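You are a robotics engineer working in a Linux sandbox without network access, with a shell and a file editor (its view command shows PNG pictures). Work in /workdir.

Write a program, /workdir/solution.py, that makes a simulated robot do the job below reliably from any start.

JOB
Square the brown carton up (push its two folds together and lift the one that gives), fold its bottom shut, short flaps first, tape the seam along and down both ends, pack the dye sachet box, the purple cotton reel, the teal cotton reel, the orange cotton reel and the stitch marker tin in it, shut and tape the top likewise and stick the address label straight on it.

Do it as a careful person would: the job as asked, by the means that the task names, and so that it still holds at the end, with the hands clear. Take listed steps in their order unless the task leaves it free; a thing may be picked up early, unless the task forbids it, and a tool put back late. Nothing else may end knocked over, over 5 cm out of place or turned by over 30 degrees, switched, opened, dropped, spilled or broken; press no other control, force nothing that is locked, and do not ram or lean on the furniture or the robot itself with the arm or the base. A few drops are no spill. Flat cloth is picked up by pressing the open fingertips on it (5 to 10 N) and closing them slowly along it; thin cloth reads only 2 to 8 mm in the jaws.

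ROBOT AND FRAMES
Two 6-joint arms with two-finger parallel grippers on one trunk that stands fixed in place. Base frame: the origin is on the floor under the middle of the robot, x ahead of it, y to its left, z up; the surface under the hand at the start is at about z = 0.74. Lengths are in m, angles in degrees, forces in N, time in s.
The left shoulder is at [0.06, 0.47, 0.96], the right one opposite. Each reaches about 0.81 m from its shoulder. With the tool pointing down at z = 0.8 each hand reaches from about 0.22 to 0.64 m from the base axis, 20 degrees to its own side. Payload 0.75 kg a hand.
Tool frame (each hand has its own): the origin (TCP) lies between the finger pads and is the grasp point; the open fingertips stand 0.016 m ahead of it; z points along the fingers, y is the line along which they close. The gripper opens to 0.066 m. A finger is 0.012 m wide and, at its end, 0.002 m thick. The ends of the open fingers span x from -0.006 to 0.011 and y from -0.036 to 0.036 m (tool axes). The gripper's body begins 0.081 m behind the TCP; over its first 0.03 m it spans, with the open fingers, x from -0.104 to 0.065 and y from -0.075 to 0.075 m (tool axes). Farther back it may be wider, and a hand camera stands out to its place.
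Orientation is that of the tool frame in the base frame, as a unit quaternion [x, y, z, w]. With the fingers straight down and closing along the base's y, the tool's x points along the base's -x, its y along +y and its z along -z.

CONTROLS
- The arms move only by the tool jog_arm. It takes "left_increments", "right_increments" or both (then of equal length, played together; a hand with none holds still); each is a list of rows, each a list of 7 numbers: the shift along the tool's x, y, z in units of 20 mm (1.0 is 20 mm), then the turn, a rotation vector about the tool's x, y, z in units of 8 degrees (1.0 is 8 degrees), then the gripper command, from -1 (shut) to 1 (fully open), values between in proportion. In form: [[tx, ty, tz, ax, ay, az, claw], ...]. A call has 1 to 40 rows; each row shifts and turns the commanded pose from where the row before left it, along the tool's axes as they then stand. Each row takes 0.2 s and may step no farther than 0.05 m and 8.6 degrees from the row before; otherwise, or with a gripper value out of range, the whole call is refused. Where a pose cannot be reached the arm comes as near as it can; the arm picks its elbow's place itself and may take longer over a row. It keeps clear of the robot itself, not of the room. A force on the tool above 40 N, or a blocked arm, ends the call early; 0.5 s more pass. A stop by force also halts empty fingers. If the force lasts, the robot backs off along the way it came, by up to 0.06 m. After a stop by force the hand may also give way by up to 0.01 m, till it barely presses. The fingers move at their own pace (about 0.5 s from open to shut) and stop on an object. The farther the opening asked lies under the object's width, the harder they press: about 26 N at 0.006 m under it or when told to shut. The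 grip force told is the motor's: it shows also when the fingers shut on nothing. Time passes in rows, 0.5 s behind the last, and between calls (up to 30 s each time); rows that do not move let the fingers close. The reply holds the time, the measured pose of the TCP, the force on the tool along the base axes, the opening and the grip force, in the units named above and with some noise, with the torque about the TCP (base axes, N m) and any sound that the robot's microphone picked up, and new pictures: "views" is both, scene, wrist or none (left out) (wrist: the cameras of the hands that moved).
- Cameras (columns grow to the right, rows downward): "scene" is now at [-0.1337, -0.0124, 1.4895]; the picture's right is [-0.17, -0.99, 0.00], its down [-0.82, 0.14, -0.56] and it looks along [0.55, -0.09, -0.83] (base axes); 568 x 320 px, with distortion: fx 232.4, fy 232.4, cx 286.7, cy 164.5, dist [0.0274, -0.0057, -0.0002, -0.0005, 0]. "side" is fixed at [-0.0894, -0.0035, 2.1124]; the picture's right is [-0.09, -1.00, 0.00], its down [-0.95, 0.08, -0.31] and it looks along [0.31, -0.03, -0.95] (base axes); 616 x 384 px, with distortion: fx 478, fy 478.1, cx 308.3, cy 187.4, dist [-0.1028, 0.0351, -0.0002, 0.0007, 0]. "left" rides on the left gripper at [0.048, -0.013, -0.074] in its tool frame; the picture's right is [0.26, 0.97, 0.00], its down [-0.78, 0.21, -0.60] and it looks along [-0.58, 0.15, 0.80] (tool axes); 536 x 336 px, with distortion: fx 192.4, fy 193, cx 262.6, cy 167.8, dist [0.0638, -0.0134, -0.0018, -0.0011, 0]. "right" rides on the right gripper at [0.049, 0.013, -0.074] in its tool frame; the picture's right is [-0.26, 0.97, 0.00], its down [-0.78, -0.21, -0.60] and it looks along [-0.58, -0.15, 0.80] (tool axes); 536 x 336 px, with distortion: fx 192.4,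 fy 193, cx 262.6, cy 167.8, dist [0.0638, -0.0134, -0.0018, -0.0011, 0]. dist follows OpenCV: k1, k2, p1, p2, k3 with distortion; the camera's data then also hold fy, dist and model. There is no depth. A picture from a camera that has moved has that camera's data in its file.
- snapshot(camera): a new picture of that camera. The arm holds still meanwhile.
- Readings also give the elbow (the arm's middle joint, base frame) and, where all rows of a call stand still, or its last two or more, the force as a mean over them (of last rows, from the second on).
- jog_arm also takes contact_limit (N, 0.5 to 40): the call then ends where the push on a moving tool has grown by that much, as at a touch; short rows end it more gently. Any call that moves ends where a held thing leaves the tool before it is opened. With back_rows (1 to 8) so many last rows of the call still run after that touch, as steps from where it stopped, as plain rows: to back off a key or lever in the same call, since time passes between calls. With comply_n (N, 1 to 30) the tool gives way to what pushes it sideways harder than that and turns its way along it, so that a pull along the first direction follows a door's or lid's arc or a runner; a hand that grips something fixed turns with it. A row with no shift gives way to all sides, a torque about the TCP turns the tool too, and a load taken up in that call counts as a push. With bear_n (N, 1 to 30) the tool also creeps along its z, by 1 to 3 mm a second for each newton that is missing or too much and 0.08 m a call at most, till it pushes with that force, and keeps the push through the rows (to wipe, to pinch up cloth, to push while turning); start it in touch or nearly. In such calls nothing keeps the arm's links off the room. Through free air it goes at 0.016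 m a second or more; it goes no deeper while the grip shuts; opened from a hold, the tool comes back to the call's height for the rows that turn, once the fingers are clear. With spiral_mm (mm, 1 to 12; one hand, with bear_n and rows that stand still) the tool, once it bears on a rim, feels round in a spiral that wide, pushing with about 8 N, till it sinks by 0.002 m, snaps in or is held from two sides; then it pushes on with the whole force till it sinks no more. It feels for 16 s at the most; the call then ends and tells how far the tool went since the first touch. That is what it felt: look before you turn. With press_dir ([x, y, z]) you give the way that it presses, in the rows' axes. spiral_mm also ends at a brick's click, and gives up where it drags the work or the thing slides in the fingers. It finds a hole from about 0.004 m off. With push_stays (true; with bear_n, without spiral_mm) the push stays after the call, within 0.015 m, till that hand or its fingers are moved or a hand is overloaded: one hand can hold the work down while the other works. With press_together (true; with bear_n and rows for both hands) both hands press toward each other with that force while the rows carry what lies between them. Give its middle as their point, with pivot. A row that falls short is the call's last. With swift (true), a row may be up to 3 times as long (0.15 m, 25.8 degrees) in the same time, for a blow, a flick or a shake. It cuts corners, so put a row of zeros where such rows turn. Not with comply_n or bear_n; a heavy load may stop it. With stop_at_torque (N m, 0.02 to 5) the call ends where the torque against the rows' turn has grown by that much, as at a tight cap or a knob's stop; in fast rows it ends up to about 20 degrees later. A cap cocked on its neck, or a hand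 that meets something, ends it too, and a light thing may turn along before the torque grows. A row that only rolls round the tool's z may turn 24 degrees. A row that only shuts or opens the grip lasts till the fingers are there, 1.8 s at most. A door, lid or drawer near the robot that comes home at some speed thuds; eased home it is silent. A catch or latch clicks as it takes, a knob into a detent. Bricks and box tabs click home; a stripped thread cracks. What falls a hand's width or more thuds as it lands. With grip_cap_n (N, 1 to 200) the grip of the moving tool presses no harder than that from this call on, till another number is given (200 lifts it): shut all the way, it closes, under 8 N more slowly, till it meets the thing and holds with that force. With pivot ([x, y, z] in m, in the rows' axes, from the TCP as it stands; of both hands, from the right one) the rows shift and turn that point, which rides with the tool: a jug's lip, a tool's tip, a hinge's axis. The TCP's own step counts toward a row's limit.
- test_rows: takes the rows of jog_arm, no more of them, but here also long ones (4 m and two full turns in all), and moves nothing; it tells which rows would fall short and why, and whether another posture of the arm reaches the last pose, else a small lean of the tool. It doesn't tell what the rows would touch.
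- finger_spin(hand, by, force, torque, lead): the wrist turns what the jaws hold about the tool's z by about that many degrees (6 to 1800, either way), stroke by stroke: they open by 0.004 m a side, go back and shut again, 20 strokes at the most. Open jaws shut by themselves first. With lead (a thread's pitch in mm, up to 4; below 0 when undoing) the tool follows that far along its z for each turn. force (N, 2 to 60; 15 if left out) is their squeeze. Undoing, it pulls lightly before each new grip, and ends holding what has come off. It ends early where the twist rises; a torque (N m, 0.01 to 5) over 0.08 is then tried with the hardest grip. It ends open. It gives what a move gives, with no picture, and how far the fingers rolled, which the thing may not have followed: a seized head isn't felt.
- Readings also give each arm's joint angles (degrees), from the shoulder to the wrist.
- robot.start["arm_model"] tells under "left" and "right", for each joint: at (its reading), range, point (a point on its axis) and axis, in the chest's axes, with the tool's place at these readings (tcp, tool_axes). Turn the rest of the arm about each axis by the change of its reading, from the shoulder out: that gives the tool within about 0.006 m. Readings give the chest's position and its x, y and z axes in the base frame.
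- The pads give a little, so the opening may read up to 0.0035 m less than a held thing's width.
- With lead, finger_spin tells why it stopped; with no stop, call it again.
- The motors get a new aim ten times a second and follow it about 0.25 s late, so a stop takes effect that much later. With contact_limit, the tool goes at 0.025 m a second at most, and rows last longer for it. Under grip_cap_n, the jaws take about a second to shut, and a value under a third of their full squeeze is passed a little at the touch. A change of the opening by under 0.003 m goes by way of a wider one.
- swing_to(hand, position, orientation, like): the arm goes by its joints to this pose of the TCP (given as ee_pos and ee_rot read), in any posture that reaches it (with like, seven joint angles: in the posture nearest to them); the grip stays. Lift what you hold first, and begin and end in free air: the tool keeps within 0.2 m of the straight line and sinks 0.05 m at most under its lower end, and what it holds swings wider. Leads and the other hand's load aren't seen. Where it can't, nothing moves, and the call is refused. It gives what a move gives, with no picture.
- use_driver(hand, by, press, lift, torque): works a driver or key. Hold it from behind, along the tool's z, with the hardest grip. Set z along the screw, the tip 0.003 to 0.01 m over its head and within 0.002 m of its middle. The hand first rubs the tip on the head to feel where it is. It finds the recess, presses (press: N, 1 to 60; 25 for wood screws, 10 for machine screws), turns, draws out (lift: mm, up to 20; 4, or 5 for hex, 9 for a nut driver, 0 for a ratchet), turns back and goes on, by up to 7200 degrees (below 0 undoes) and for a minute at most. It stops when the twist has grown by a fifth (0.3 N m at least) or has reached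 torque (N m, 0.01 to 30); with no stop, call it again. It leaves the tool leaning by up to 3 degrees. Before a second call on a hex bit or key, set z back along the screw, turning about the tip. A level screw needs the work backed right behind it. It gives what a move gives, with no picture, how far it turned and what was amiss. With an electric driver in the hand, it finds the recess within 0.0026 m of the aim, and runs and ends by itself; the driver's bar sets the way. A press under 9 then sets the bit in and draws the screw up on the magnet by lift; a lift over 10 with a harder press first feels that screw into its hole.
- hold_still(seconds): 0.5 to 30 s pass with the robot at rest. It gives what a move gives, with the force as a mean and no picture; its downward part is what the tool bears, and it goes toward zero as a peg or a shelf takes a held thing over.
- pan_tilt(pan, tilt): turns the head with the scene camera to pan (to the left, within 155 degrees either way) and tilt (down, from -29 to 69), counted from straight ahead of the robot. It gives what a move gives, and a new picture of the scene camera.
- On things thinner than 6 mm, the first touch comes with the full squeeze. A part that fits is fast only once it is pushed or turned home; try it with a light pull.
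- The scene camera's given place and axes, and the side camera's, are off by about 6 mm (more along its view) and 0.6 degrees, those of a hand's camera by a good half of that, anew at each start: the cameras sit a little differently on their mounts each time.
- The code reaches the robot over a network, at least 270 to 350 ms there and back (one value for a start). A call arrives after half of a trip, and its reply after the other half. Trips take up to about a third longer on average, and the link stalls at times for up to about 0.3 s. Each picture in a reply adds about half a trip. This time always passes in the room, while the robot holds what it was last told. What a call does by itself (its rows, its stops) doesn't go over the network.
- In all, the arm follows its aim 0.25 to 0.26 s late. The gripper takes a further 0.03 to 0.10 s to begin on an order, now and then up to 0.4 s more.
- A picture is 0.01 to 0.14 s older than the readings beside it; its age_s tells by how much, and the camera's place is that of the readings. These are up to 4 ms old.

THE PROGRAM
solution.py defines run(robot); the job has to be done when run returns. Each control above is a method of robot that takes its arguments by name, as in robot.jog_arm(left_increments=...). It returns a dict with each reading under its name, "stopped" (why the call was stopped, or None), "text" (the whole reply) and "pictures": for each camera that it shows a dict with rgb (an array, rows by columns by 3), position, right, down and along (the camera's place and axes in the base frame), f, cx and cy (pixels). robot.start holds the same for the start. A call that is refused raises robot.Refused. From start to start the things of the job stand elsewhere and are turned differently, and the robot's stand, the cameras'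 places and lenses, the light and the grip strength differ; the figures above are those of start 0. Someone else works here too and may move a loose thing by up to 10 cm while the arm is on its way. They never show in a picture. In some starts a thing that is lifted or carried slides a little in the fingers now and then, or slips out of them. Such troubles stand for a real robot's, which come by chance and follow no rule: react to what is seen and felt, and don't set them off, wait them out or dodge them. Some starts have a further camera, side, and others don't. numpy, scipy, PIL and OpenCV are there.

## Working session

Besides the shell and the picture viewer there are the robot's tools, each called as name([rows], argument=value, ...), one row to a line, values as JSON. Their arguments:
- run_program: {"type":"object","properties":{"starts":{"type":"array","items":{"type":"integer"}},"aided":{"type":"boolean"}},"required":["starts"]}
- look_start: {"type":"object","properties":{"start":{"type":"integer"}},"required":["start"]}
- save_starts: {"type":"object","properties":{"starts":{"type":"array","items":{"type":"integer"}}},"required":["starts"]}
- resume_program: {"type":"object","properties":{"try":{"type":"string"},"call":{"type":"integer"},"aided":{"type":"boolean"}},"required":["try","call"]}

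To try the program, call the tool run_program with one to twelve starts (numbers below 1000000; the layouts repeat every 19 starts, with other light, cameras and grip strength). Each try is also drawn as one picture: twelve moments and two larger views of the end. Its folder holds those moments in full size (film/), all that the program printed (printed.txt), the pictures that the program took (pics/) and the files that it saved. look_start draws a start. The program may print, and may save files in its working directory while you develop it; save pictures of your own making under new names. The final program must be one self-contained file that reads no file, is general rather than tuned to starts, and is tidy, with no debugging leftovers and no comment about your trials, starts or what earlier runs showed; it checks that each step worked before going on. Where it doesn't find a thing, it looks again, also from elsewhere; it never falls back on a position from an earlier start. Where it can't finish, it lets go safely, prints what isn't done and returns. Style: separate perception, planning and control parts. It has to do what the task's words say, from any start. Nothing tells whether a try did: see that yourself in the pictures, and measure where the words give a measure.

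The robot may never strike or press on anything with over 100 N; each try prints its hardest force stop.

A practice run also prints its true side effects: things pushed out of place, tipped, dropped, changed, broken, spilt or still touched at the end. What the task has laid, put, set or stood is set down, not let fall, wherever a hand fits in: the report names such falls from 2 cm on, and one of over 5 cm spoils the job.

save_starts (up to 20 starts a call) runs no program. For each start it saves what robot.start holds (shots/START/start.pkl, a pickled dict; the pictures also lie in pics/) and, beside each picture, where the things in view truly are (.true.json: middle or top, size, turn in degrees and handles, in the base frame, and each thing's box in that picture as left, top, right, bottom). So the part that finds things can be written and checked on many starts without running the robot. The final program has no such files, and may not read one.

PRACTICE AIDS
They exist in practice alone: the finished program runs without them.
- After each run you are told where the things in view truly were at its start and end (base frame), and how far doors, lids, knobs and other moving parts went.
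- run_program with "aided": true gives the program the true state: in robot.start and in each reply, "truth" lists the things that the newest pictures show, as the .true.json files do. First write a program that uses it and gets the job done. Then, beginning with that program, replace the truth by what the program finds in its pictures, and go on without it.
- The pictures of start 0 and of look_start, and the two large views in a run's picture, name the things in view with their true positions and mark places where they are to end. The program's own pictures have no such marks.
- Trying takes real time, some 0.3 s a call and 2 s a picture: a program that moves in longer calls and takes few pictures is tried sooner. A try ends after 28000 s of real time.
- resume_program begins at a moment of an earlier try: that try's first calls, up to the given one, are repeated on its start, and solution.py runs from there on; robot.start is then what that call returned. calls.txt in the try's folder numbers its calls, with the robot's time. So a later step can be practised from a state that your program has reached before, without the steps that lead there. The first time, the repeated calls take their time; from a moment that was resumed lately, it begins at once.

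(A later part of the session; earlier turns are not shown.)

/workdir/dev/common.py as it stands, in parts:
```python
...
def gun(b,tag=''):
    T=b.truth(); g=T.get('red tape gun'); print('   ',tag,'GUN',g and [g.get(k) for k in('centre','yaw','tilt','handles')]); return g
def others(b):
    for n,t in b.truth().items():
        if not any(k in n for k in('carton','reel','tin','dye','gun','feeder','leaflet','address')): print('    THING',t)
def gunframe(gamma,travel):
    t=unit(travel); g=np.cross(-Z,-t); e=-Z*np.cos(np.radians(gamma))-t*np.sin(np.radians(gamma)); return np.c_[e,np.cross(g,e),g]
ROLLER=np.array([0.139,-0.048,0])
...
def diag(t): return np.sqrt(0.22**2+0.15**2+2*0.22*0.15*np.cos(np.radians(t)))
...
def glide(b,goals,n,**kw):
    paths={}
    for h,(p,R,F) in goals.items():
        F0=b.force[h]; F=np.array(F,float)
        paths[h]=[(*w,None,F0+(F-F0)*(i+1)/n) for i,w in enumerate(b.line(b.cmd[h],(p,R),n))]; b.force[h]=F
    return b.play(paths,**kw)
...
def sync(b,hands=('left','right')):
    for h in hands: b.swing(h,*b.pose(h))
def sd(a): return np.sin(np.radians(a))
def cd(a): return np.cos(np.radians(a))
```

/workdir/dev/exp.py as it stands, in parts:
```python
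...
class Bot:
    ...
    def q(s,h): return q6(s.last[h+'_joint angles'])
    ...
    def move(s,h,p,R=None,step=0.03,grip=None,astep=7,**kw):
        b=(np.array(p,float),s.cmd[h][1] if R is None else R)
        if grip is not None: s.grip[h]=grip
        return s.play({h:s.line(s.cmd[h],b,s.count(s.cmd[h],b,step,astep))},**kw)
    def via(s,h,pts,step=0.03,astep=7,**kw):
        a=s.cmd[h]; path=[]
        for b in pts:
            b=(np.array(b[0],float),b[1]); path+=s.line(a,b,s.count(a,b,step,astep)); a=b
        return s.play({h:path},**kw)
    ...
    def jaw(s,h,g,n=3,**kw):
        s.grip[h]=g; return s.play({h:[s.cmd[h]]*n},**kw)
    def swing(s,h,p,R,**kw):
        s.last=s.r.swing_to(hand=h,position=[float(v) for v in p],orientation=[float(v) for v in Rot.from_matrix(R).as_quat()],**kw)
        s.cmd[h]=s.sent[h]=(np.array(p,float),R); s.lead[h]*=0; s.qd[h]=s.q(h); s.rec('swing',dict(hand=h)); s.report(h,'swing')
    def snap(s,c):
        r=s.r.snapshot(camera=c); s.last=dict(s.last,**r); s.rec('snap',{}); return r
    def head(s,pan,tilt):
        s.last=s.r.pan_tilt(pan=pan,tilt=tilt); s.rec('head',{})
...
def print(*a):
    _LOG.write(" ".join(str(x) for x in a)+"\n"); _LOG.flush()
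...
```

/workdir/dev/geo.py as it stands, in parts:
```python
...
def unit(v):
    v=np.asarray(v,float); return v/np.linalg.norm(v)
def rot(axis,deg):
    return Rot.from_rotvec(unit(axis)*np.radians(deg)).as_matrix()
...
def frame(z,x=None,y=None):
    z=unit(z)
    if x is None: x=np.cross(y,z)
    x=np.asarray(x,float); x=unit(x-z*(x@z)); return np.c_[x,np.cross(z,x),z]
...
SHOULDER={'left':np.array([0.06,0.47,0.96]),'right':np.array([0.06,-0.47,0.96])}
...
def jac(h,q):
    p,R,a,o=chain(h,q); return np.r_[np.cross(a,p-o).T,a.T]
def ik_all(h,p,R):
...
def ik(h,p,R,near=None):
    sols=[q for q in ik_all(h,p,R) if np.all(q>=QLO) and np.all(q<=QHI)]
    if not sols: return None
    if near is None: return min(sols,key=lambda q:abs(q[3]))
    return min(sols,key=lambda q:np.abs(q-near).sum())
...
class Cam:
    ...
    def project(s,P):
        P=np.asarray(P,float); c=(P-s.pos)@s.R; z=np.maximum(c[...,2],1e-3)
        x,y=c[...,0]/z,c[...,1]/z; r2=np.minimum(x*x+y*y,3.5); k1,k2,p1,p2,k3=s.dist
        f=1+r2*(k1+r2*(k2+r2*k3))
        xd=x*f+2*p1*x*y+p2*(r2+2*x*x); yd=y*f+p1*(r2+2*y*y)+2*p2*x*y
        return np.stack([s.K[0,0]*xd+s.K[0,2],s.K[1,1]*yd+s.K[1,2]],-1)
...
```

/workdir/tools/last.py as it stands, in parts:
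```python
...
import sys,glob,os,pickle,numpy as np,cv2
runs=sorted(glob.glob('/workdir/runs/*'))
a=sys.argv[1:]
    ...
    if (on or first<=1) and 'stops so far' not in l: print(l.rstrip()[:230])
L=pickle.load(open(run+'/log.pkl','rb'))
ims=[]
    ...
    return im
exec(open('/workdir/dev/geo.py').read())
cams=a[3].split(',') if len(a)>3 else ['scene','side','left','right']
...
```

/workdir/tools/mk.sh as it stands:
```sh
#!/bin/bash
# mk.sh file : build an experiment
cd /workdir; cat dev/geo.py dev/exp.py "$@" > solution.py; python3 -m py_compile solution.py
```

resume_program(try="028_start15", call=59, aided=true)

```text
start 15: the program ran to its end; ended at 165 s after 14 calls; force stops 0; side effects: yarn carton back bottom is still touched; yarn carton front bottom is still touched; yarn gun is still touched; picture: runs/029_start15/film.png
truly, at the start (base frame, m): brown carton middle [0.442, -0.045, 0.742], turned -90.0 degrees; dye sachet box middle [0.449, 0.183, 0.755], turned 10.0 degrees; brown carton inside top [0.397, -0.045, 0.818], turned -90.0 degrees; purple cotton reel middle [0.362, 0.306, 0.761], turned -159.0 degrees; teal cotton reel middle [0.337, 0.23, 0.761], turned -80.0 degrees; orange cotton reel middle [0.479, 0.308, 0.761], turned -128.0 degrees; stitch marker tin middle [0.38, 0.399, 0.753], turned 77.0 degrees; address label middle [0.562, 0.23, 0.815], turned -90.0 degrees; brown carton left bottom flap middle [0.357, -0.01, 0.748], turned to 0.0 degrees (shut 90.0, open 0.0); brown carton front bottom flap middle [0.353, -0.045, 0.742], turned to 0.0 degrees (shut 90.0, open 0.0); brown carton left wall middle [0.442, -0.01, 0.748], turned to 2.0 degrees (shut 90.0, open 0.0); brown carton back bottom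 flap middle [0.353, -0.195, 0.751], turned to 0.0 degrees (shut 90.0, open 0.0); brown carton left top flap middle [0.527, -0.01, 0.748], turned to 0.0 degrees (shut 90.0, open 0.0); brown carton back wall middle [0.442, -0.195, 0.751], turned to 178.0 degrees (shut 90.0, open 0.0); brown carton front top flap middle [0.531, -0.045, 0.742], turned to 0.0 degrees (shut 90.0, open 0.0); brown carton back top flap middle [0.531, -0.195, 0.751], turned to 0.0 degrees (shut 90.0, open 0.0)
truly, at the end (base frame, m): brown carton middle [0.319, -0.123, 0.866], turned -32.0 degrees; dye sachet box middle [0.448, 0.206, 0.755], turned 10.0 degrees; brown carton inside top [0.36, -0.058, 0.911], turned -32.0 degrees; purple cotton reel middle [0.362, 0.306, 0.761], turned -159.0 degrees; teal cotton reel middle [0.337, 0.23, 0.761], turned -80.0 degrees; orange cotton reel middle [0.479, 0.308, 0.761], turned -128.0 degrees; stitch marker tin middle [0.38, 0.399, 0.753], turned 77.0 degrees; address label middle [0.562, 0.23, 0.815], turned -90.0 degrees; brown carton left bottom flap middle [0.298, -0.022, 0.904], turned to 104.3 degrees (shut 90.0, open 0.0); brown carton left wall middle [0.268, -0.001, 0.866], turned to 87.3 degrees (shut 90.0, open 0.0); red tape gun middle [0.404, -0.092, 1.128], turned -64.0 degrees; brown carton front bottom flap middle [0.339, -0.091, 0.917], turned to 90.7 degrees (shut 90.0, open 0.0); brown carton back bottom flap middle [0.386, -0.029, 0.917], turned to 90.7 degrees (shut 90.0, open 0.0); brown carton back wall middle [0.406, 0.003, 0.866], turned to 92.7 degrees (shut 90.0, open 0.0); brown carton left top flap middle [0.268, -0.001, 0.781], turned to 0.0 degrees (shut 90.0, open 0.0); brown carton right bottom flap middle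 [0.427, -0.098, 0.904], turned to 104.4 degrees (shut 90.0, open 0.0)
truly, parts that move: brown carton left bottom flap turns from 90 (shut) to 0 (open) degrees: 0 at the start, 0 to 104.4 on the way, 104.3 at the end; brown carton front bottom flap turns from 90 (shut) to 0 (open) degrees: 0 at the start, 0 to 90.7 on the way, 90.7 at the end; brown carton left wall turns from 90 (shut) to 0 (open) degrees: 2 at the start, 2 to 87.3 on the way, 87.3 at the end; brown carton back bottom flap turns from 90 (shut) to 0 (open) degrees: 0 at the start, 0 to 90.7 on the way, 90.7 at the end; brown carton left top flap turns from 90 (shut) to 0 (open) degrees: 0 at the start, 0 to 0 on the way, 0 at the end; brown carton back wall turns from 90 (shut) to 0 (open) degrees: 178 at the start, 92.7 to 178 on the way, 92.7 at the end; brown carton front top flap turns from 90 (shut) to 0 (open) degrees: 0 at the start, 0 to 3.1 on the way, 3.1 at the end; brown carton back top flap turns from 90 (shut) to 0 (open) degrees: 0 at the start, 0 to 1.6 on the way, 1.6 at the end
```

```bash
cd /workdir && python3 tools/last.py - 1 20 scene,side | cut -c1-300
```

```text
/workdir/runs/029_start15
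1 swing t=141.9 r at [ 0.5244 -0.1501  1.1073] e [ 0.5  0.5 -9.4] r [-0.5  1.3 -0.2] F [0.9, 0.6, 0.6] o 0.0224 g 26.1
Rg [ 3.5012 -0.8148 -6.1174] pg [-0.0521 -0.0166 -0.0081]
3  t=144.8 r at [ 0.5189 -0.1468  1.0505] e [  0.8   0.5 -28.6] r [-1.6  2.8  0.1] F [15.3, 8.0, -1.7] o 0.0224 g 26.3
     low roller uvz [ 0.1442 -0.0046 -0.0579] gamma -1.2 g [-0.0178 -0.9993  0.0344]
     CARTON ([0.319, -0.123, 0.866], -32.0, 90) [0.36, -0.058, 0.911] back B=91 | back wall=93 | front B=91 | front T=3 | left B=104 | left T=0 | left wall=87 | right B=104
5  t=148.1 r at [ 0.4976 -0.139   1.0534] e [  9.2 -10.3 -25.7] r [-2.8  0.7  0.3] F [16.2, 5.6, -2.7] o 0.0224 g 26.2
     touch roller uvz [ 0.1324 -0.0093 -0.0565] gamma 1.9 g [-0.0314 -0.9989  0.0354]
     CARTON ([0.319, -0.123, 0.866], -32.0, 90) [0.36, -0.058, 0.911] back B=91 | back wall=93 | front B=91 | left B=104 | left T=0 | left wall=87 | right B=104
7  t=151.5 r at [ 0.497  -0.1373  1.0957] e [  8.6  -8.6 -23.4] r [-2.7  0.9  0.6] F [0.5, -3.6, -10.1] o 0.0224 g 26.3
     up roller uvz [ 0.1308 -0.0069 -0.0142] gamma 1.4 g [-0.0643 -0.9973  0.0344]
     CARTON ([0.319, -0.123, 0.866], -32.0, 90) [0.36, -0.058, 0.911] back B=91 | back wall=93 | front B=91 | left B=104 | left T=0 | left wall=87 | right B=104
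9  t=154.8 r at [ 0.4762 -0.124   1.1061] e [ 14.7 -12.1 -25. ] r [-3.4  0.3  0.3] F [16.9, 7.1, 1.5] o 0.0227 g 26.2
     corner roller uvz [ 0.1299 -0.0091 -0.0054] gamma 8.4 g [-0.0088 -0.9994  0.0346]
     CARTON ([0.319, -0.123, 0.866], -32.0, 90) [0.36, -0.058, 0.911] back B=91 | back wall=93 | front B=91 | left B=104 | left T=0 | left wall=87 | right B=104
UNREACHABLE right [15] [ 0.3945 -0.07    1.1308]
11  t=160.0 r at [ 0.3916 -0.0677  1.1194] e [  9.7  -5.5 -11.3] r [-0.9  1.4  0.7] F [7.7, 8.3, 4.1] o 0.023 g 25.7
  TEXT right hand out of reach, approached as far as the arm can: row 18 (row 18: joint 6 at its end (1 is at the shoulder); short by 0.004 m and 1.0 degrees)
  TEXT heard: rip
     top roller uvz [ 0.066  -0.0314  0.0167] gamma 18.8 g [ 0.119  -0.9744  0.1906]
     CARTON ([0.319, -0.123, 0.866], -32.0, 90) [0.36, -0.058, 0.911] back B=91 | back wall=93 | front B=91 | left B=104 | left T=0 | left wall=87 | right B=104
13  t=164.1 r at [ 0.3841 -0.0614  1.1697] e [ 10.6  -4.5 -16. ] r [-1.2  2.8  0.2] F [-7.1, -9.4, -11.7] o 0.0224 g 26.7
  TEXT heard: snap
     lift roller uvz [ 0.0445 -0.0313  0.0646] gamma 15.0 g [ 0.0321 -0.9843  0.1736]
     CARTON ([0.319, -0.123, 0.866], -32.0, 90) [0.36, -0.058, 0.911] back B=91 | back wall=93 | front B=91 | left B=104 | left T=0 | left wall=87 | right B=104
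```

View /workdir/view/a.png

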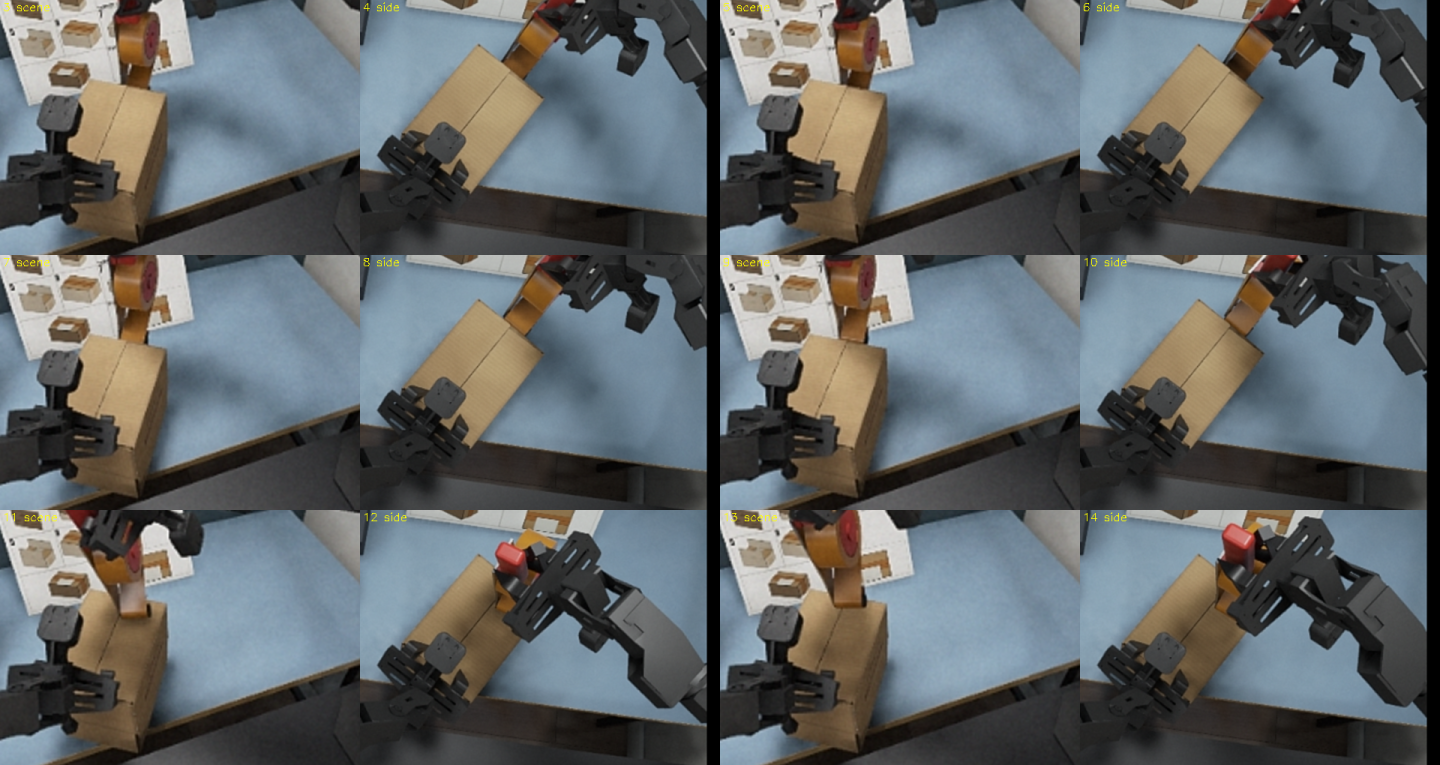

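```bash
cd /workdir && ls runs/029_start15 runs/029_start15/film runs/029_start15/pics | tail -50 | tr '\n' ' '; cat > tools/zoom.py <<'E'
# zoom.py run half_m x y z idx:cam ... -> view/a.png crops round a world point
import sys,glob,pickle,numpy as np,cv2
exec(open('/workdir/dev/geo.py').read())
a=sys.argv[1:]
run=sorted(glob.glob('/workdir/runs/*'))[-1] if a[0]=='-' else glob.glob('/workdir/runs/'+a[0]+'*')[0]
L=pickle.load(open(run+'/log.pkl','rb')); half=float(a[1]); P=np.array(a[2:5],float); ims=[]
for w in a[5:]:
    i,c=w.split(':'); p=L[int(i)]['pics'][c]; C=Cam(p); u=C.project(P); s=min(200,C.K[0,0]/np.linalg.norm(C.pos-P)*half); k=200/s
    im=cv2.warpAffine(p['rgb'],np.array([[k,0,200-u[0]*k],[0,k,200-u[1]*k]]),(400,400),flags=cv2.INTER_CUBIC); cv2.putText(im,w,(3,14),0,0.5,(255,255,0),1); ims.append(im)
n=min(4,len(ims))
while len(ims)%n: ims.append(ims[0]*0)
cv2.imwrite('/workdir/view/a.png',np.vstack([np.hstack(ims[i:i+n]) for i in range(0,len(ims),n)])[...,::-1])
E
python3 tools/zoom.py - 0.1 0.44 -0.12 0.93 9:scene 11:scene 13:scene 14:side
```

```text
06_148s.png 07_152s.png 08_155s.png 09_160s.png 10_164s.png 11_165s.png  runs/029_start15/pics: 087_right.json 087_right.png 087_scene.json 087_scene.png 089_right.json 089_right.png 090_right.json 090_right.png 090_scene.json 090_scene.png 091_side.json 091_side.png 092_right.json 092_right.png 092_scene.json 092_scene.png 093_side.json 093_side.png 094_right.json 094_right.png 094_scene.json 094_scene.png 095_side.json 095_side.png 096_right.json 096_right.png 096_scene.json 096_scene.png 097_side.json 097_side.png 098_right.json 098_right.png 098_scene.json 098_scene.png 099_side.json 099_side.png 100_right.json 100_right.png 100_scene.json 100_scene.png 101_side.json 101_side.png 
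```

View /workdir/view/a.png

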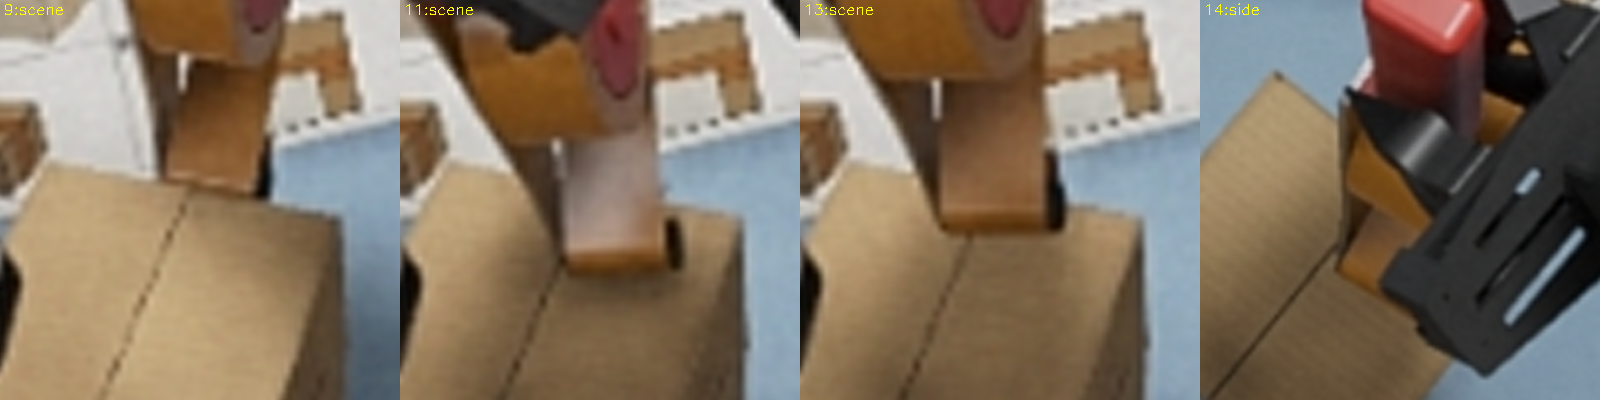

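View /workdir/runs/029_start15/film.png

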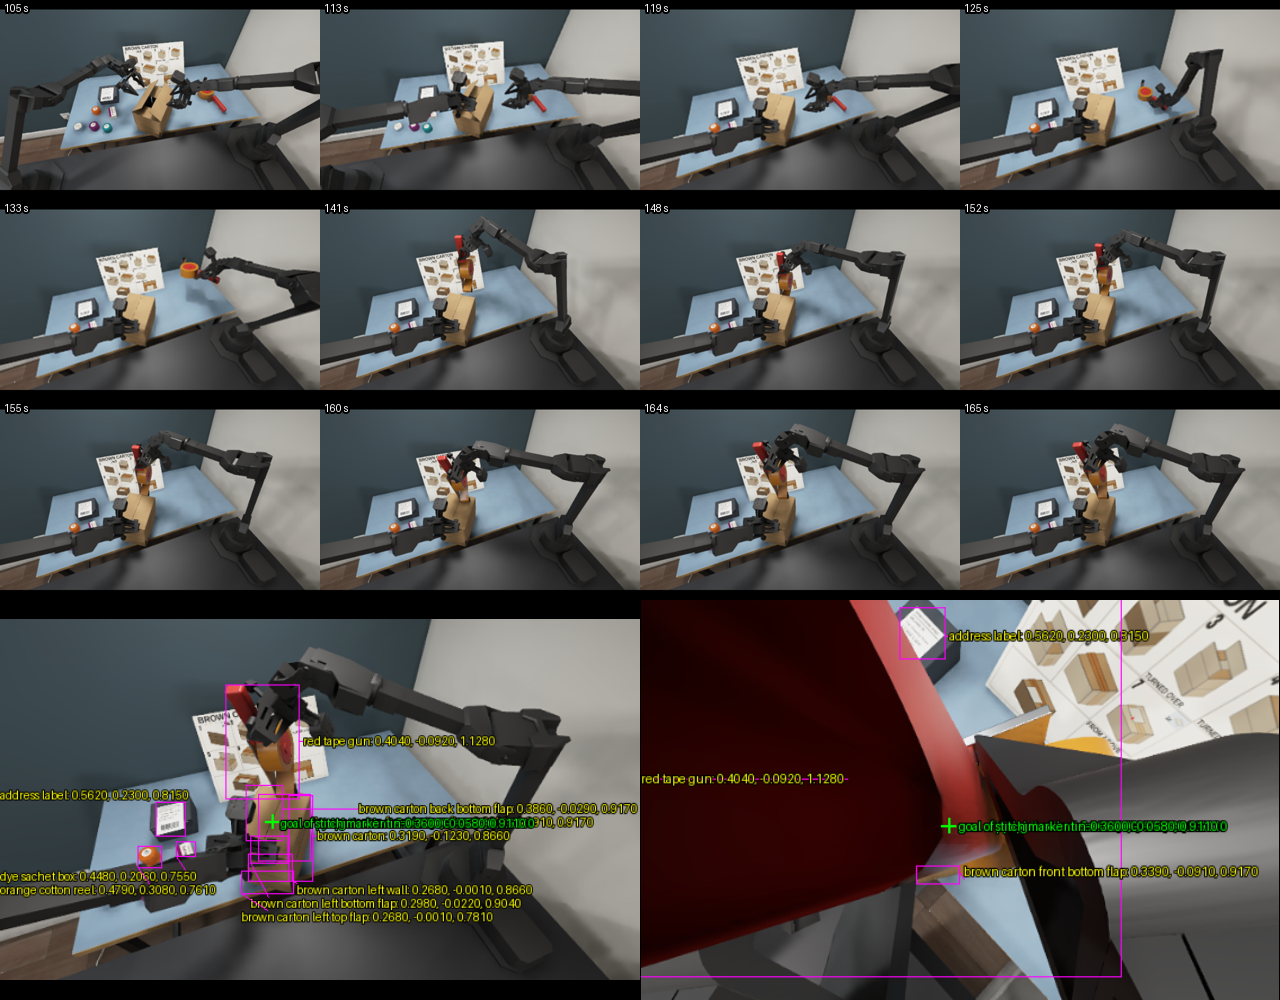

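```bash
cd /workdir && cat > dev/e15.py <<'E'
def go(b):
    b.grip['right']=-1
    sync(b,('right',))
    p,R=b.cmd['right']
    b.move('right',p+np.array([-0.02,-0.10,0.0]),views='scene'); b.snap('side'); b.snap('left')
    b.move('right',p+np.array([-0.02,-0.25,0.0]),views='scene'); b.snap('side'); b.snap('left'); others(b)
E
tools/mk.sh dev/common.py dev/e15.py; tail -2 runs/029_start15/calls.txt
```

```text
72 164.1 s jog_arm
73 164.7 s snapshot
```

resume_program(try="029_start15", call=73, aided=true)

```text
start 15: the program ran to its end; ended at 172 s after 7 calls; force stops 0; side effects: yarn carton back bottom is still touched; yarn carton front bottom is still touched; yarn gun is still touched; picture: runs/030_start15/film.png
truly, at the start (base frame, m): brown carton middle [0.442, -0.045, 0.742], turned -90.0 degrees; dye sachet box middle [0.449, 0.183, 0.755], turned 10.0 degrees; brown carton inside top [0.397, -0.045, 0.818], turned -90.0 degrees; purple cotton reel middle [0.362, 0.306, 0.761], turned -159.0 degrees; teal cotton reel middle [0.337, 0.23, 0.761], turned -80.0 degrees; orange cotton reel middle [0.479, 0.308, 0.761], turned -128.0 degrees; stitch marker tin middle [0.38, 0.399, 0.753], turned 77.0 degrees; address label middle [0.562, 0.23, 0.815], turned -90.0 degrees; brown carton left bottom flap middle [0.357, -0.01, 0.748], turned to 0.0 degrees (shut 90.0, open 0.0); brown carton front bottom flap middle [0.353, -0.045, 0.742], turned to 0.0 degrees (shut 90.0, open 0.0); brown carton left wall middle [0.442, -0.01, 0.748], turned to 2.0 degrees (shut 90.0, open 0.0); brown carton back bottom flap middle [0.353, -0.195, 0.751], turned to 0.0 degrees (shut 90.0, open 0.0); brown carton left top flap middle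 [0.527, -0.01, 0.748], turned to 0.0 degrees (shut 90.0, open 0.0); brown carton back wall middle [0.442, -0.195, 0.751], turned to 178.0 degrees (shut 90.0, open 0.0); brown carton front top flap middle [0.531, -0.045, 0.742], turned to 0.0 degrees (shut 90.0, open 0.0); brown carton back top flap middle [0.531, -0.195, 0.751], turned to 0.0 degrees (shut 90.0, open 0.0)
truly, at the end (base frame, m): brown carton middle [0.319, -0.124, 0.866], turned -32.0 degrees; dye sachet box middle [0.448, 0.206, 0.755], turned 10.0 degrees; brown carton inside top [0.36, -0.058, 0.911], turned -32.0 degrees; purple cotton reel middle [0.362, 0.306, 0.761], turned -159.0 degrees; teal cotton reel middle [0.337, 0.23, 0.761], turned -80.0 degrees; orange cotton reel middle [0.479, 0.308, 0.761], turned -128.0 degrees; stitch marker tin middle [0.38, 0.399, 0.753], turned 77.0 degrees; address label middle [0.562, 0.23, 0.815], turned -90.0 degrees; brown carton left bottom flap middle [0.298, -0.022, 0.904], turned to 104.3 degrees (shut 90.0, open 0.0); brown carton left wall middle [0.268, -0.001, 0.866], turned to 87.3 degrees (shut 90.0, open 0.0); red tape gun middle [0.383, -0.341, 1.111], turned -75.0 degrees; brown carton front bottom flap middle [0.339, -0.091, 0.917], turned to 90.7 degrees (shut 90.0, open 0.0); brown carton back bottom flap middle [0.386, -0.029, 0.917], turned to 90.7 degrees (shut 90.0, open 0.0); brown carton back wall middle [0.406, 0.003, 0.866], turned to 92.7 degrees (shut 90.0, open 0.0); brown carton left top flap middle [0.268, -0.001, 0.781], turned to 0.0 degrees (shut 90.0, open 0.0); brown carton right bottom flap middle [0.427, -0.099, 0.904], turned to 104.4 degrees (shut 90.0, open 0.0)
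truly, parts that move: brown carton left bottom flap turns from 90 (shut) to 0 (open) degrees: 0 at the start, 0 to 104.3 on the way, 104.3 at the end; brown carton front bottom flap turns from 90 (shut) to 0 (open) degrees: 0 at the start, 0 to 90.7 on the way, 90.7 at the end; brown carton left wall turns from 90 (shut) to 0 (open) degrees: 2 at the start, 2 to 87.3 on the way, 87.3 at the end; brown carton back bottom flap turns from 90 (shut) to 0 (open) degrees: 0 at the start, 0 to 90.7 on the way, 90.7 at the end; brown carton left top flap turns from 90 (shut) to 0 (open) degrees: 0 at the start, 0 to 0 on the way, 0 at the end; brown carton back wall turns from 90 (shut) to 0 (open) degrees: 178 at the start, 92.7 to 178 on the way, 92.7 at the end; brown carton front top flap turns from 90 (shut) to 0 (open) degrees: 0 at the start, 0 to 0 on the way, 0 at the end; brown carton back top flap turns from 90 (shut) to 0 (open) degrees: 0 at the start, 0 to 0 on the way, 0 at the end
```

```bash
cd /workdir && python3 tools/last.py - 1 20 scene,side | cut -c1-300;  python3 tools/zoom.py - 0.14 0.44 -0.12 0.93 2:scene 3:side 4:left 5:scene
```

```text
/workdir/runs/030_start15
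1 swing t=165.9 r at [ 0.3844 -0.06    1.1614] e [ 0.5  1.4 -8.3] r [-0.5  1.1  0.1] F [-0.7, 0.8, -1.3] o 0.0224 g 26.2
2  t=167.7 r at [ 0.3673 -0.1603  1.1517] e [  3.4   1.1 -18. ] r [-1.4  2.2  0. ] F [7.7, 7.7, 1.2] o 0.0224 g 26.1
5  t=170.6 r at [ 0.3692 -0.3112  1.1559] e [  5.3   0.2 -13.8] r [-0.6  2.  -0.1] F [8.0, 3.6, 0.2] o 0.0224 g 26.3
```

View /workdir/view/a.png

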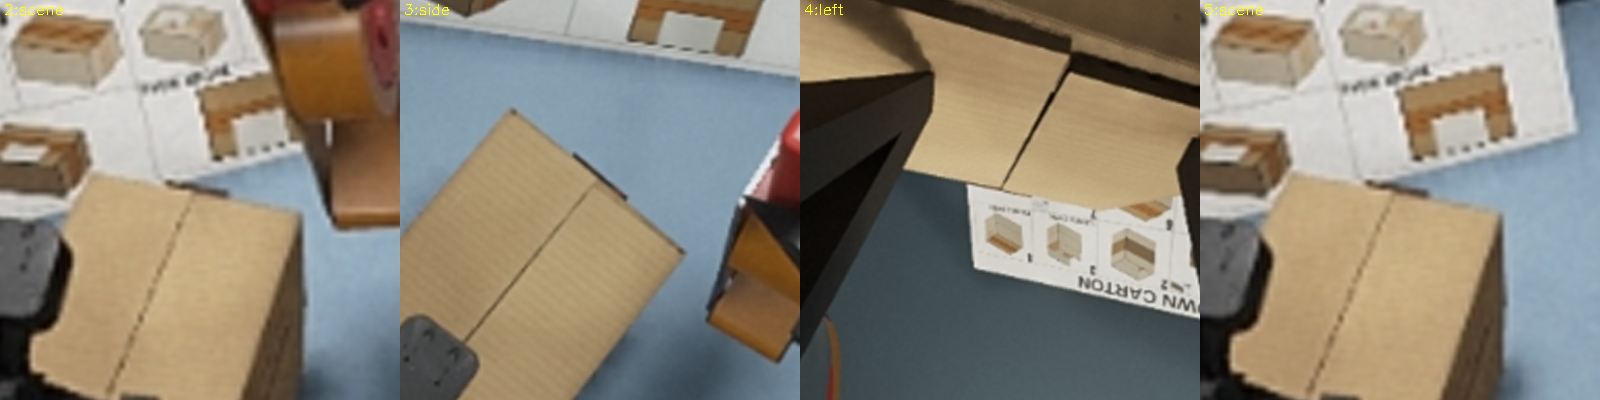

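```bash
cd /workdir && cat >> dev/common.py <<'E'
CAMP={'left':np.array([0.048,-0.013,-0.074]),'right':np.array([0.049,0.013,-0.074])}
def look(b,h,eye,target):
    along=unit([-0.58,0.15*(1 if h=='left' else -1),0.8]); d=unit(np.array(target)-eye); best=None
    R0=Rot.align_vectors([d],[along])[0].as_matrix()
    for a in range(0,360,15):
        R=rot(d,a)@R0; p=eye-R@CAMP[h]; q=ik(h,p,R)
        if q is None: continue
        cost=np.abs(q-b.q(h)).sum()*0.002-(p[2]-eye[2])*10
        if best is None or cost<best[0]: best=(cost,p,R)
    if best is None: print('NO LOOK'); return
    b.swing(h,best[1],best[2]); b.snap(h); others(b)
def putgun(b):
    G=rot(Z,10); c=np.array([0.471,-0.456,0.769])
    Rg=frame([sd(45),0,-cd(45)],[-1,0,-1]); p,R=c+G@np.array([-0.055,-0.017,-0.008]),G@Rg
    b.via('right',[(p+Z*0.3,R),(p+Z*0.06,R)],astep=7); b.move('right',p+Z*0.01,R,step=0.01); b.jaw('right',1); b.move('right',p+Z*0.25)
E
cat > dev/e15.py <<'E'
def go(b):
    b.grip['right']=-1
    sync(b,('right',)); putgun(b)
    M=np.array([0.360,-0.058,0.919]); u=rot(Z,-32)@X; v=np.cross(Z,u)
    look(b,'right',M+u*0.2-v*0.12+Z*0.03,M+u*0.11-Z*0.04)
    look(b,'right',M+u*0.14-v*0.16+Z*0.0,M+u*0.11-Z*0.04)
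E
tools/mk.sh dev/common.py dev/e15.py
```

```text
(no output)
```

resume_program(try="030_start15", call=80, aided=true)

```text
start 15: the program ran to its end; ended at 190 s after 9 calls; force stops 0; side effects: yarn carton is still touched; yarn carton back bottom is still touched; yarn carton front bottom is still touched; picture: runs/031_start15/film.png
truly, at the start (base frame, m): brown carton middle [0.442, -0.045, 0.742], turned -90.0 degrees; dye sachet box middle [0.449, 0.183, 0.755], turned 10.0 degrees; brown carton inside top [0.397, -0.045, 0.818], turned -90.0 degrees; purple cotton reel middle [0.362, 0.306, 0.761], turned -159.0 degrees; teal cotton reel middle [0.337, 0.23, 0.761], turned -80.0 degrees; orange cotton reel middle [0.479, 0.308, 0.761], turned -128.0 degrees; stitch marker tin middle [0.38, 0.399, 0.753], turned 77.0 degrees; address label middle [0.562, 0.23, 0.815], turned -90.0 degrees; brown carton left bottom flap middle [0.357, -0.01, 0.748], turned to 0.0 degrees (shut 90.0, open 0.0); brown carton front bottom flap middle [0.353, -0.045, 0.742], turned to 0.0 degrees (shut 90.0, open 0.0); brown carton left wall middle [0.442, -0.01, 0.748], turned to 2.0 degrees (shut 90.0, open 0.0); brown carton back bottom flap middle [0.353, -0.195, 0.751], turned to 0.0 degrees (shut 90.0, open 0.0); brown carton left top flap middle [0.527, -0.01, 0.748], turned to 0.0 degrees (shut 90.0, open 0.0); brown carton back wall middle [0.442, -0.195, 0.751], turned to 178.0 degrees (shut 90.0, open 0.0); brown carton front top flap middle [0.531, -0.045, 0.742], turned to 0.0 degrees (shut 90.0, open 0.0); brown carton back top flap middle [0.531, -0.195, 0.751], turned to 0.0 degrees (shut 90.0, open 0.0)
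truly, at the end (base frame, m): brown carton middle [0.319, -0.124, 0.866], turned -32.0 degrees; dye sachet box middle [0.448, 0.206, 0.755], turned 10.0 degrees; brown carton inside top [0.36, -0.059, 0.911], turned -32.0 degrees; purple cotton reel middle [0.362, 0.306, 0.761], turned -159.0 degrees; teal cotton reel middle [0.337, 0.23, 0.761], turned -80.0 degrees; orange cotton reel middle [0.479, 0.308, 0.761], turned -128.0 degrees; stitch marker tin middle [0.38, 0.399, 0.753], turned 77.0 degrees; address label middle [0.562, 0.23, 0.815], turned -90.0 degrees; brown carton left bottom flap middle [0.298, -0.022, 0.904], turned to 104.3 degrees (shut 90.0, open 0.0); brown carton left wall middle [0.268, -0.001, 0.866], turned to 87.3 degrees (shut 90.0, open 0.0); brown carton right wall middle [0.457, -0.12, 0.866], turned to 87.3 degrees (shut 90.0, open 0.0); brown carton right bottom flap middle [0.427, -0.099, 0.904], turned to 104.4 degrees (shut 90.0, open 0.0); brown carton front bottom flap middle [0.339, -0.091, 0.917], turned to 90.7 degrees (shut 90.0, open 0.0); brown carton back bottom flap middle [0.386, -0.03, 0.917], turned to 90.7 degrees (shut 90.0, open 0.0); brown carton right top flap middle [0.457, -0.12, 0.781], turned to -0.0 degrees (shut 90.0, open 0.0); brown carton back wall middle [0.406, 0.003, 0.866], turned to 92.7 degrees (shut 90.0, open 0.0)
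truly, parts that move: brown carton left bottom flap turns from 90 (shut) to 0 (open) degrees: 0 at the start, 0 to 104.3 on the way, 104.3 at the end; brown carton front bottom flap turns from 90 (shut) to 0 (open) degrees: 0 at the start, 0 to 90.7 on the way, 90.7 at the end; brown carton left wall turns from 90 (shut) to 0 (open) degrees: 2 at the start, 2 to 87.3 on the way, 87.3 at the end; brown carton back bottom flap turns from 90 (shut) to 0 (open) degrees: 0 at the start, 0 to 90.7 on the way, 90.7 at the end; brown carton left top flap turns from 90 (shut) to 0 (open) degrees: 0 at the start, 0 to 0 on the way, 0 at the end; brown carton back wall turns from 90 (shut) to 0 (open) degrees: 178 at the start, 92.7 to 178 on the way, 92.7 at the end; brown carton front top flap turns from 90 (shut) to 0 (open) degrees: 0 at the start, 0 to 3.2 on the way, 3.2 at the end; brown carton back top flap turns from 90 (shut) to 0 (open) degrees: 0 at the start, 0 to 0 on the way, 0 at the end
```

```bash
cd /workdir && python3 tools/last.py - 6 20 right | cut -c1-300
```

```text
/workdir/runs/031_start15
6 swing t=187.8 r at [ 0.4564 -0.1891  0.9008] e [-4.4 -2.9 -7.2] r [-0.4  0.7 -0. ] F [-9.0, -4.2, 0.7]
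8 swing t=189.7 r at [ 0.4229 -0.1888  0.8803] e [ -1.7  -1.4 -13.7] r [-1.1  0.8  0.6] F [7.4, 2.8, -5.9]
```

View /workdir/view/a.png

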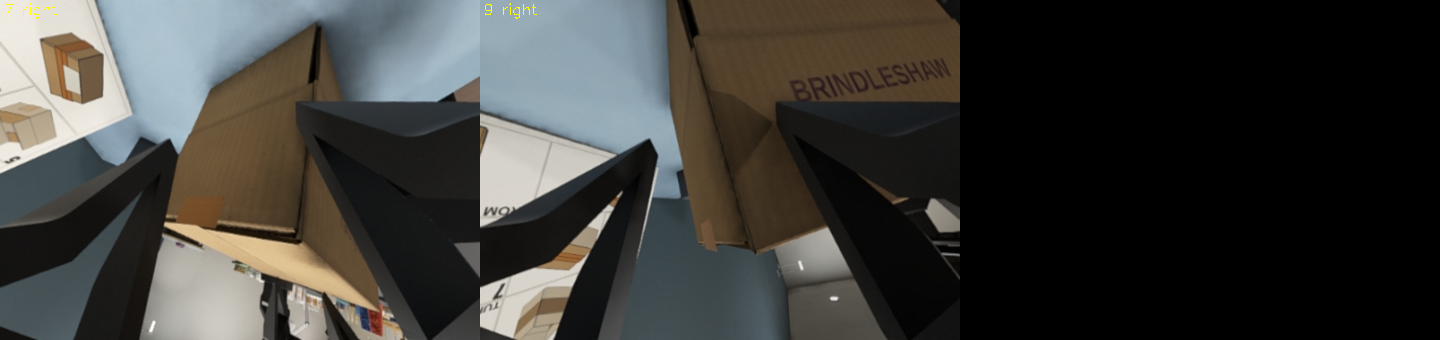

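```bash
cd /workdir && python3 tools/zoom.py - 0.06 0.456 -0.118 0.90 7:right 9:right
```

```text
(no output)
```

View /workdir/view/a.png

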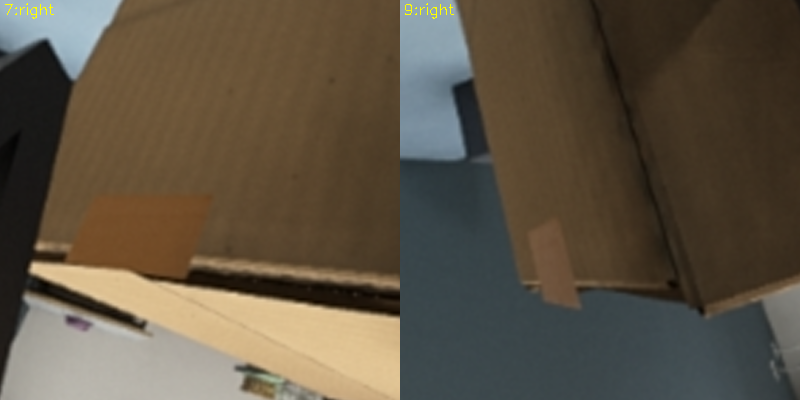

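```bash
cd /workdir
cat > tools/an4.py <<'E'
exec(open('/workdir/dev/geo.py').read()); exec(open('/workdir/dev/common.py').read())
SOFT=np.array([.74,.2,.2,.7,.3,4.])
def show(cx,cy,yaw,beta,top=0.919,path=((0.127,-0.045,0),(0.11,0.014,10),(0,0.014,20),(-0.11,0.014,45),(-0.127,-0.045,60))):
    M=np.array([cx,cy,top]); u=rot(Z,yaw)@X; v=np.cross(Z,u)
    Rg=frame([sd(beta),0,-cd(beta)],[-1,0,-1e-3]); pg=np.array([-0.052,-0.017,-0.008])
    print('centre',cx,cy,'yaw',yaw,'beta',beta,'top',top)
    for a,z,g in path:
        G=gunframe(g,-u); r=M+u*a+Z*z; p=r-G@ROLLER+G@pg; R=G@Rg
        w=p-R[:,2]*0.2; s=ik_all('right',p,R)
        if not s: print('   far',np.linalg.norm(w-SHOULDER['right']).round(3)); continue
        J=jac('right',s[0]); Jr=J[:3]+np.cross(J[3:].T,r-p).T; C=Jr@np.diag(np.radians(SOFT))@Jr.T; B=np.c_[u,v,Z]
        print('   d %.3f'%np.linalg.norm(w-SHOULDER['right']),s[0].round(0),s[1][3:].round(0),'mm/N uvz',(np.diag(B.T@C@B)*1000).round(1),'w',w.round(2))
if __name__=='__main__':
    for a in((0.36,-0.058,-32,45),(0.36,-0.15,-32,45),(0.36,-0.15,0,45),(0.36,-0.15,-60,45),(0.36,-0.15,-32,10),(0.36,-0.15,-60,10),(0.36,-0.2,-90,10)): show(*a)
E
python3 tools/an4.py; python3 - <<'E'
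import pickle
L=pickle.load(open('/workdir/runs/029_start15/log.pkl','rb'))
for i in(0,3,5,9,11,13): print(L[i]['r']['right_joint angles'])
print({k:[j['range'] for j in v['joints']] if 'joints' in v else v.keys() for k,v in pickle.load(open('/workdir/shots/15/start.pkl','rb'))['arm_model'].items() if isinstance(v,dict)})
E
```

```text
centre 0.36 -0.058 yaw -32 beta 45 top 0.919
   d 0.489 [ 31.  13.  84.  27.  45. 140.] [-153.  -45.  -40.] mm/N uvz [6.  1.4 1.7] w [ 0.42 -0.25  1.21]
   d 0.498 [ 40.   7.  81.   8.  47. 155.] [-172.  -47.  -25.] mm/N uvz [6.1 1.3 1.7] w [ 0.36 -0.22  1.27]
   d 0.480 [  65.    3.   86.  -26.   48. -171.] [154. -48.   9.] mm/N uvz [6.  1.  1.7] w [ 0.22 -0.13  1.26]
   d 0.525 [  95.   23.   71.  -60.   73. -150.] [120. -73.  30.] mm/N uvz [5.  1.  2.2] w [0.02 0.   1.19]
   d 0.533 [ 102.   39.   68.  -71.   80. -143.] [109. -80.  37.] mm/N uvz [4.4 1.2 2.6] w [-0.05  0.04  1.07]
centre 0.36 -0.15 yaw -32 beta 45 top 0.919
   d 0.456 [ 19.   5.  94.  36.  49. 125.] [-144.  -49.  -55.] mm/N uvz [5.  1.7 1.5] w [ 0.42 -0.35  1.21]
   d 0.458 [ 29.  -4.  93.  19.  48. 139.] [-161.  -48.  -41.] mm/N uvz [5.1 1.5 1.5] w [ 0.36 -0.31  1.27]
   d 0.419 [  58.  -12.  104.  -21.   43. -179.] [159. -43.   1.] mm/N uvz [5.  1.1 1.5] w [ 0.22 -0.22  1.26]
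   d 0.445 [  97.    5.   97.  -62.   70. -142.] [118. -70.  38.] mm/N uvz [4.1 1.1 1.9] w [ 0.02 -0.09  1.19]
   d 0.446 [ 105.   23.   97.  -73.   78. -131.] [107. -78.  49.] mm/N uvz [3.4 1.3 2.2] w [-0.05 -0.05  1.07]
centre 0.36 -0.15 yaw 0 beta 45 top 0.919
   d 0.553 [ 22.  28.  60.  42.  76. 107.] [-138.  -76.  -73.] mm/N uvz [3.8 3.7 1.5] w [ 0.52 -0.28  1.21]
   d 0.524 [ 26.  13.  72.  38.  69. 106.] [-142.  -69.  -74.] mm/N uvz [3.8 3.4 1.6] w [ 0.44 -0.28  1.27]
   d 0.411 [ 41. -14. 106.  30.  48. 110.] [-150.  -48.  -70.] mm/N uvz [3.8 2.2 1.5] w [ 0.28 -0.28  1.26]
   d 0.297 [  97.  -32.  133.  -58.   44. -161.] [122. -44.  19.] mm/N uvz [3.  1.4 2. ] w [ 0.04 -0.28  1.19]
   d 0.237 [ 118.  -14.  145.  -87.   61. -121.] [ 93. -61.  59.] mm/N uvz [2.3 1.7 2. ] w [-0.04 -0.28  1.07]
centre 0.36 -0.15 yaw -60 beta 45 top 0.919
   d 0.379 [ 24. -12. 114.   8.  34. 169.] [-172.  -34.  -11.] mm/N uvz [4.8 1.2 1.4] w [ 0.32 -0.35  1.21]
   d 0.421 [  39.  -13.  103.  -18.   47. -168.] [162. -47.  12.] mm/N uvz [5.1 1.  1.4] w [ 0.29 -0.29  1.27]
   d 0.463 [  66.   -1.   92.  -43.   64. -141.] [137. -64.  39.] mm/N uvz [4.9 1.3 1.4] w [ 0.2  -0.14  1.26]
   d 0.581 [  88.   39.   44.  -60.   96. -149.] [120. -96.  31.] mm/N uvz [3.8 1.6 1.9] w [0.08 0.06 1.19]
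   far 0.609
centre 0.36 -0.15 yaw -32 beta 10 top 0.919
   d 0.370 [ 13.   5. 116. 107.  47.  57.] [ -73.  -47. -123.] mm/N uvz [5.4 1.2 1.5] w [ 0.39 -0.39  1.1 ]
   d 0.365 [ 20.  -7. 117. 101.  36.  59.] [ -79.  -36. -121.] mm/N uvz [5.5 1.  1.6] w [ 0.35 -0.36  1.16]
   d 0.313 [ 49. -18. 129. 156.  13.   2.] [ -24.  -13. -178.] mm/N uvz [5.1 0.7 1.7] w [ 0.22 -0.28  1.16]
   d 0.330 [  92.   -5.  125. -112.   45.  -99.] [ 68. -45.  81.] mm/N uvz [4.4 0.6 2.3] w [ 0.05 -0.18  1.11]
   d 0.332 [ 101.   14.  125. -118.   61.  -97.] [ 62. -61.  83.] mm/N uvz [3.8 0.8 2.7] w [-0.   -0.15  1.01]
centre 0.36 -0.15 yaw -60 beta 10 top 0.919
   d 0.272 [ 22. -15. 138. 162.  25.  15.] [ -18.  -25. -165.] mm/N uvz [4.9 0.8 1.5] w [ 0.28 -0.38  1.1 ]
   d 0.307 [  36.  -21.  130. -140.   13.  -48.] [ 40. -13. 132.] mm/N uvz [5.2 0.5 1.5] w [ 0.25 -0.33  1.16]
   d 0.350 [  67.   -9.  121. -101.   41.  -88.] [ 79. -41.  92.] mm/N uvz [5.2 0.7 1.5] w [ 0.17 -0.2   1.16]
   d 0.467 [  88.   20.   91.  -92.   65. -116.] [ 88. -65.  64.] mm/N uvz [4.4 1.3 2.4] w [ 0.07 -0.03  1.11]
   d 0.495 [  92.   38.   82.  -95.   71. -121.] [ 85. -71.  59.] mm/N uvz [3.7 1.4 3. ] w [0.04 0.02 1.01]
centre 0.36 -0.2 yaw -90 beta 10 top 0.919
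   d 0.211 [  45.  -31.  151. -105.   46.  -58.] [ 75. -46. 122.] mm/N uvz [4.1 0.8 1.2] w [ 0.17 -0.36  1.1 ]
   d 0.285 [ 57. -27. 135. -90.  57. -85.] [ 90. -57.  95.] mm/N uvz [4.3 0.9 1.1] w [ 0.17 -0.3   1.16]
   d 0.390 [ 71.  -1. 111. -86.  72. -92.] [ 94. -72.  88.] mm/N uvz [4.2 1.5 1.3] w [ 0.17 -0.15  1.16]
   d 0.552 [  78.   38.   60.  -84.   84. -128.] [ 96. -84.  52.] mm/N uvz [3.3 2.4 2.2] w [0.17 0.05 1.11]
   d 0.590 [  79.   60.   38.  -85.   87. -143.] [ 95. -87.  37.] mm/N uvz [2.5 2.5 2.9] w [0.17 0.11 1.01]
[26.0, 23.7, 0.0, 54.0, 25.7, 74.6, 148.7]
[27.3, 17.9, 0.0, 77.4, 28.9, 52.4, 144.7]
[30.1, 14.3, 0.0, 82.0, 26.1, 49.2, 146.5]
[35.2, 10.8, 0.0, 76.9, 15.3, 53.4, 155.4]
[51.9, 4.5, 0.0, 83.8, -4.8, 47.8, 174.9]
[53.2, 6.5, 0.0, 71.0, -4.8, 59.8, 176.1]
{'left': dict_keys(['at', 'range', 'point', 'axis', 'slides', 'tcp', 'tool_axes']), 'right': dict_keys(['at', 'range', 'point', 'axis', 'slides', 'tcp', 'tool_axes'])}
```

```bash
cd /workdir && sed -n 48,56p runs/028_start15/calls.txt | tr '\n' ';'; cat > dev/e16.py <<'E'
def go(b):
    sync(b,('right',)); b.head(-30,52)
    G=rot(Z,10); c=np.array([0.471,-0.456,0.769])
    for beta in (0,15,30):
        Rg=b.Rg=frame([sd(beta),0,-cd(beta)],[-1,0,-1e-3]); pg=np.array([-0.05,-0.017,-0.008])
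        p,R=c+G@pg,G@Rg
        b.via('right',[(p+Z*0.15,R),(p+Z*0.05,R)])
        b.move('right',p,R,step=0.01)
        b.jaw('right',-1,n=5,views='wrist'); gun(b,'grip')
        glide(b,{'right':(p+Z*0.06,R,Z*4)},8,views='both'); gun(b,'lift')
        b.move('right',p+Z*0.15,step=0.03); b.move('right',p+Z*0.06,step=0.03,views='wrist'); gun(b,'moved')
        glide(b,{'right':(p,R,Z*0)},8); b.jaw('right',1); b.move('right',p+Z*0.1,views='wrist'); g=gun(b,'down')
        if g: c=np.array(g['centre']); G=rot(Z,g['yaw'])
E
tools/mk.sh dev/common.py dev/e16.py
```

```text
48 108.0 s swing_to;49 109.0 s swing_to;50 112.9 s jog_arm;51 114.1 s jog_arm;52 117.2 s jog_arm;53 119.0 s pan_tilt;54 123.4 s jog_arm;55 125.4 s jog_arm;56 127.9 s jog_arm;
```

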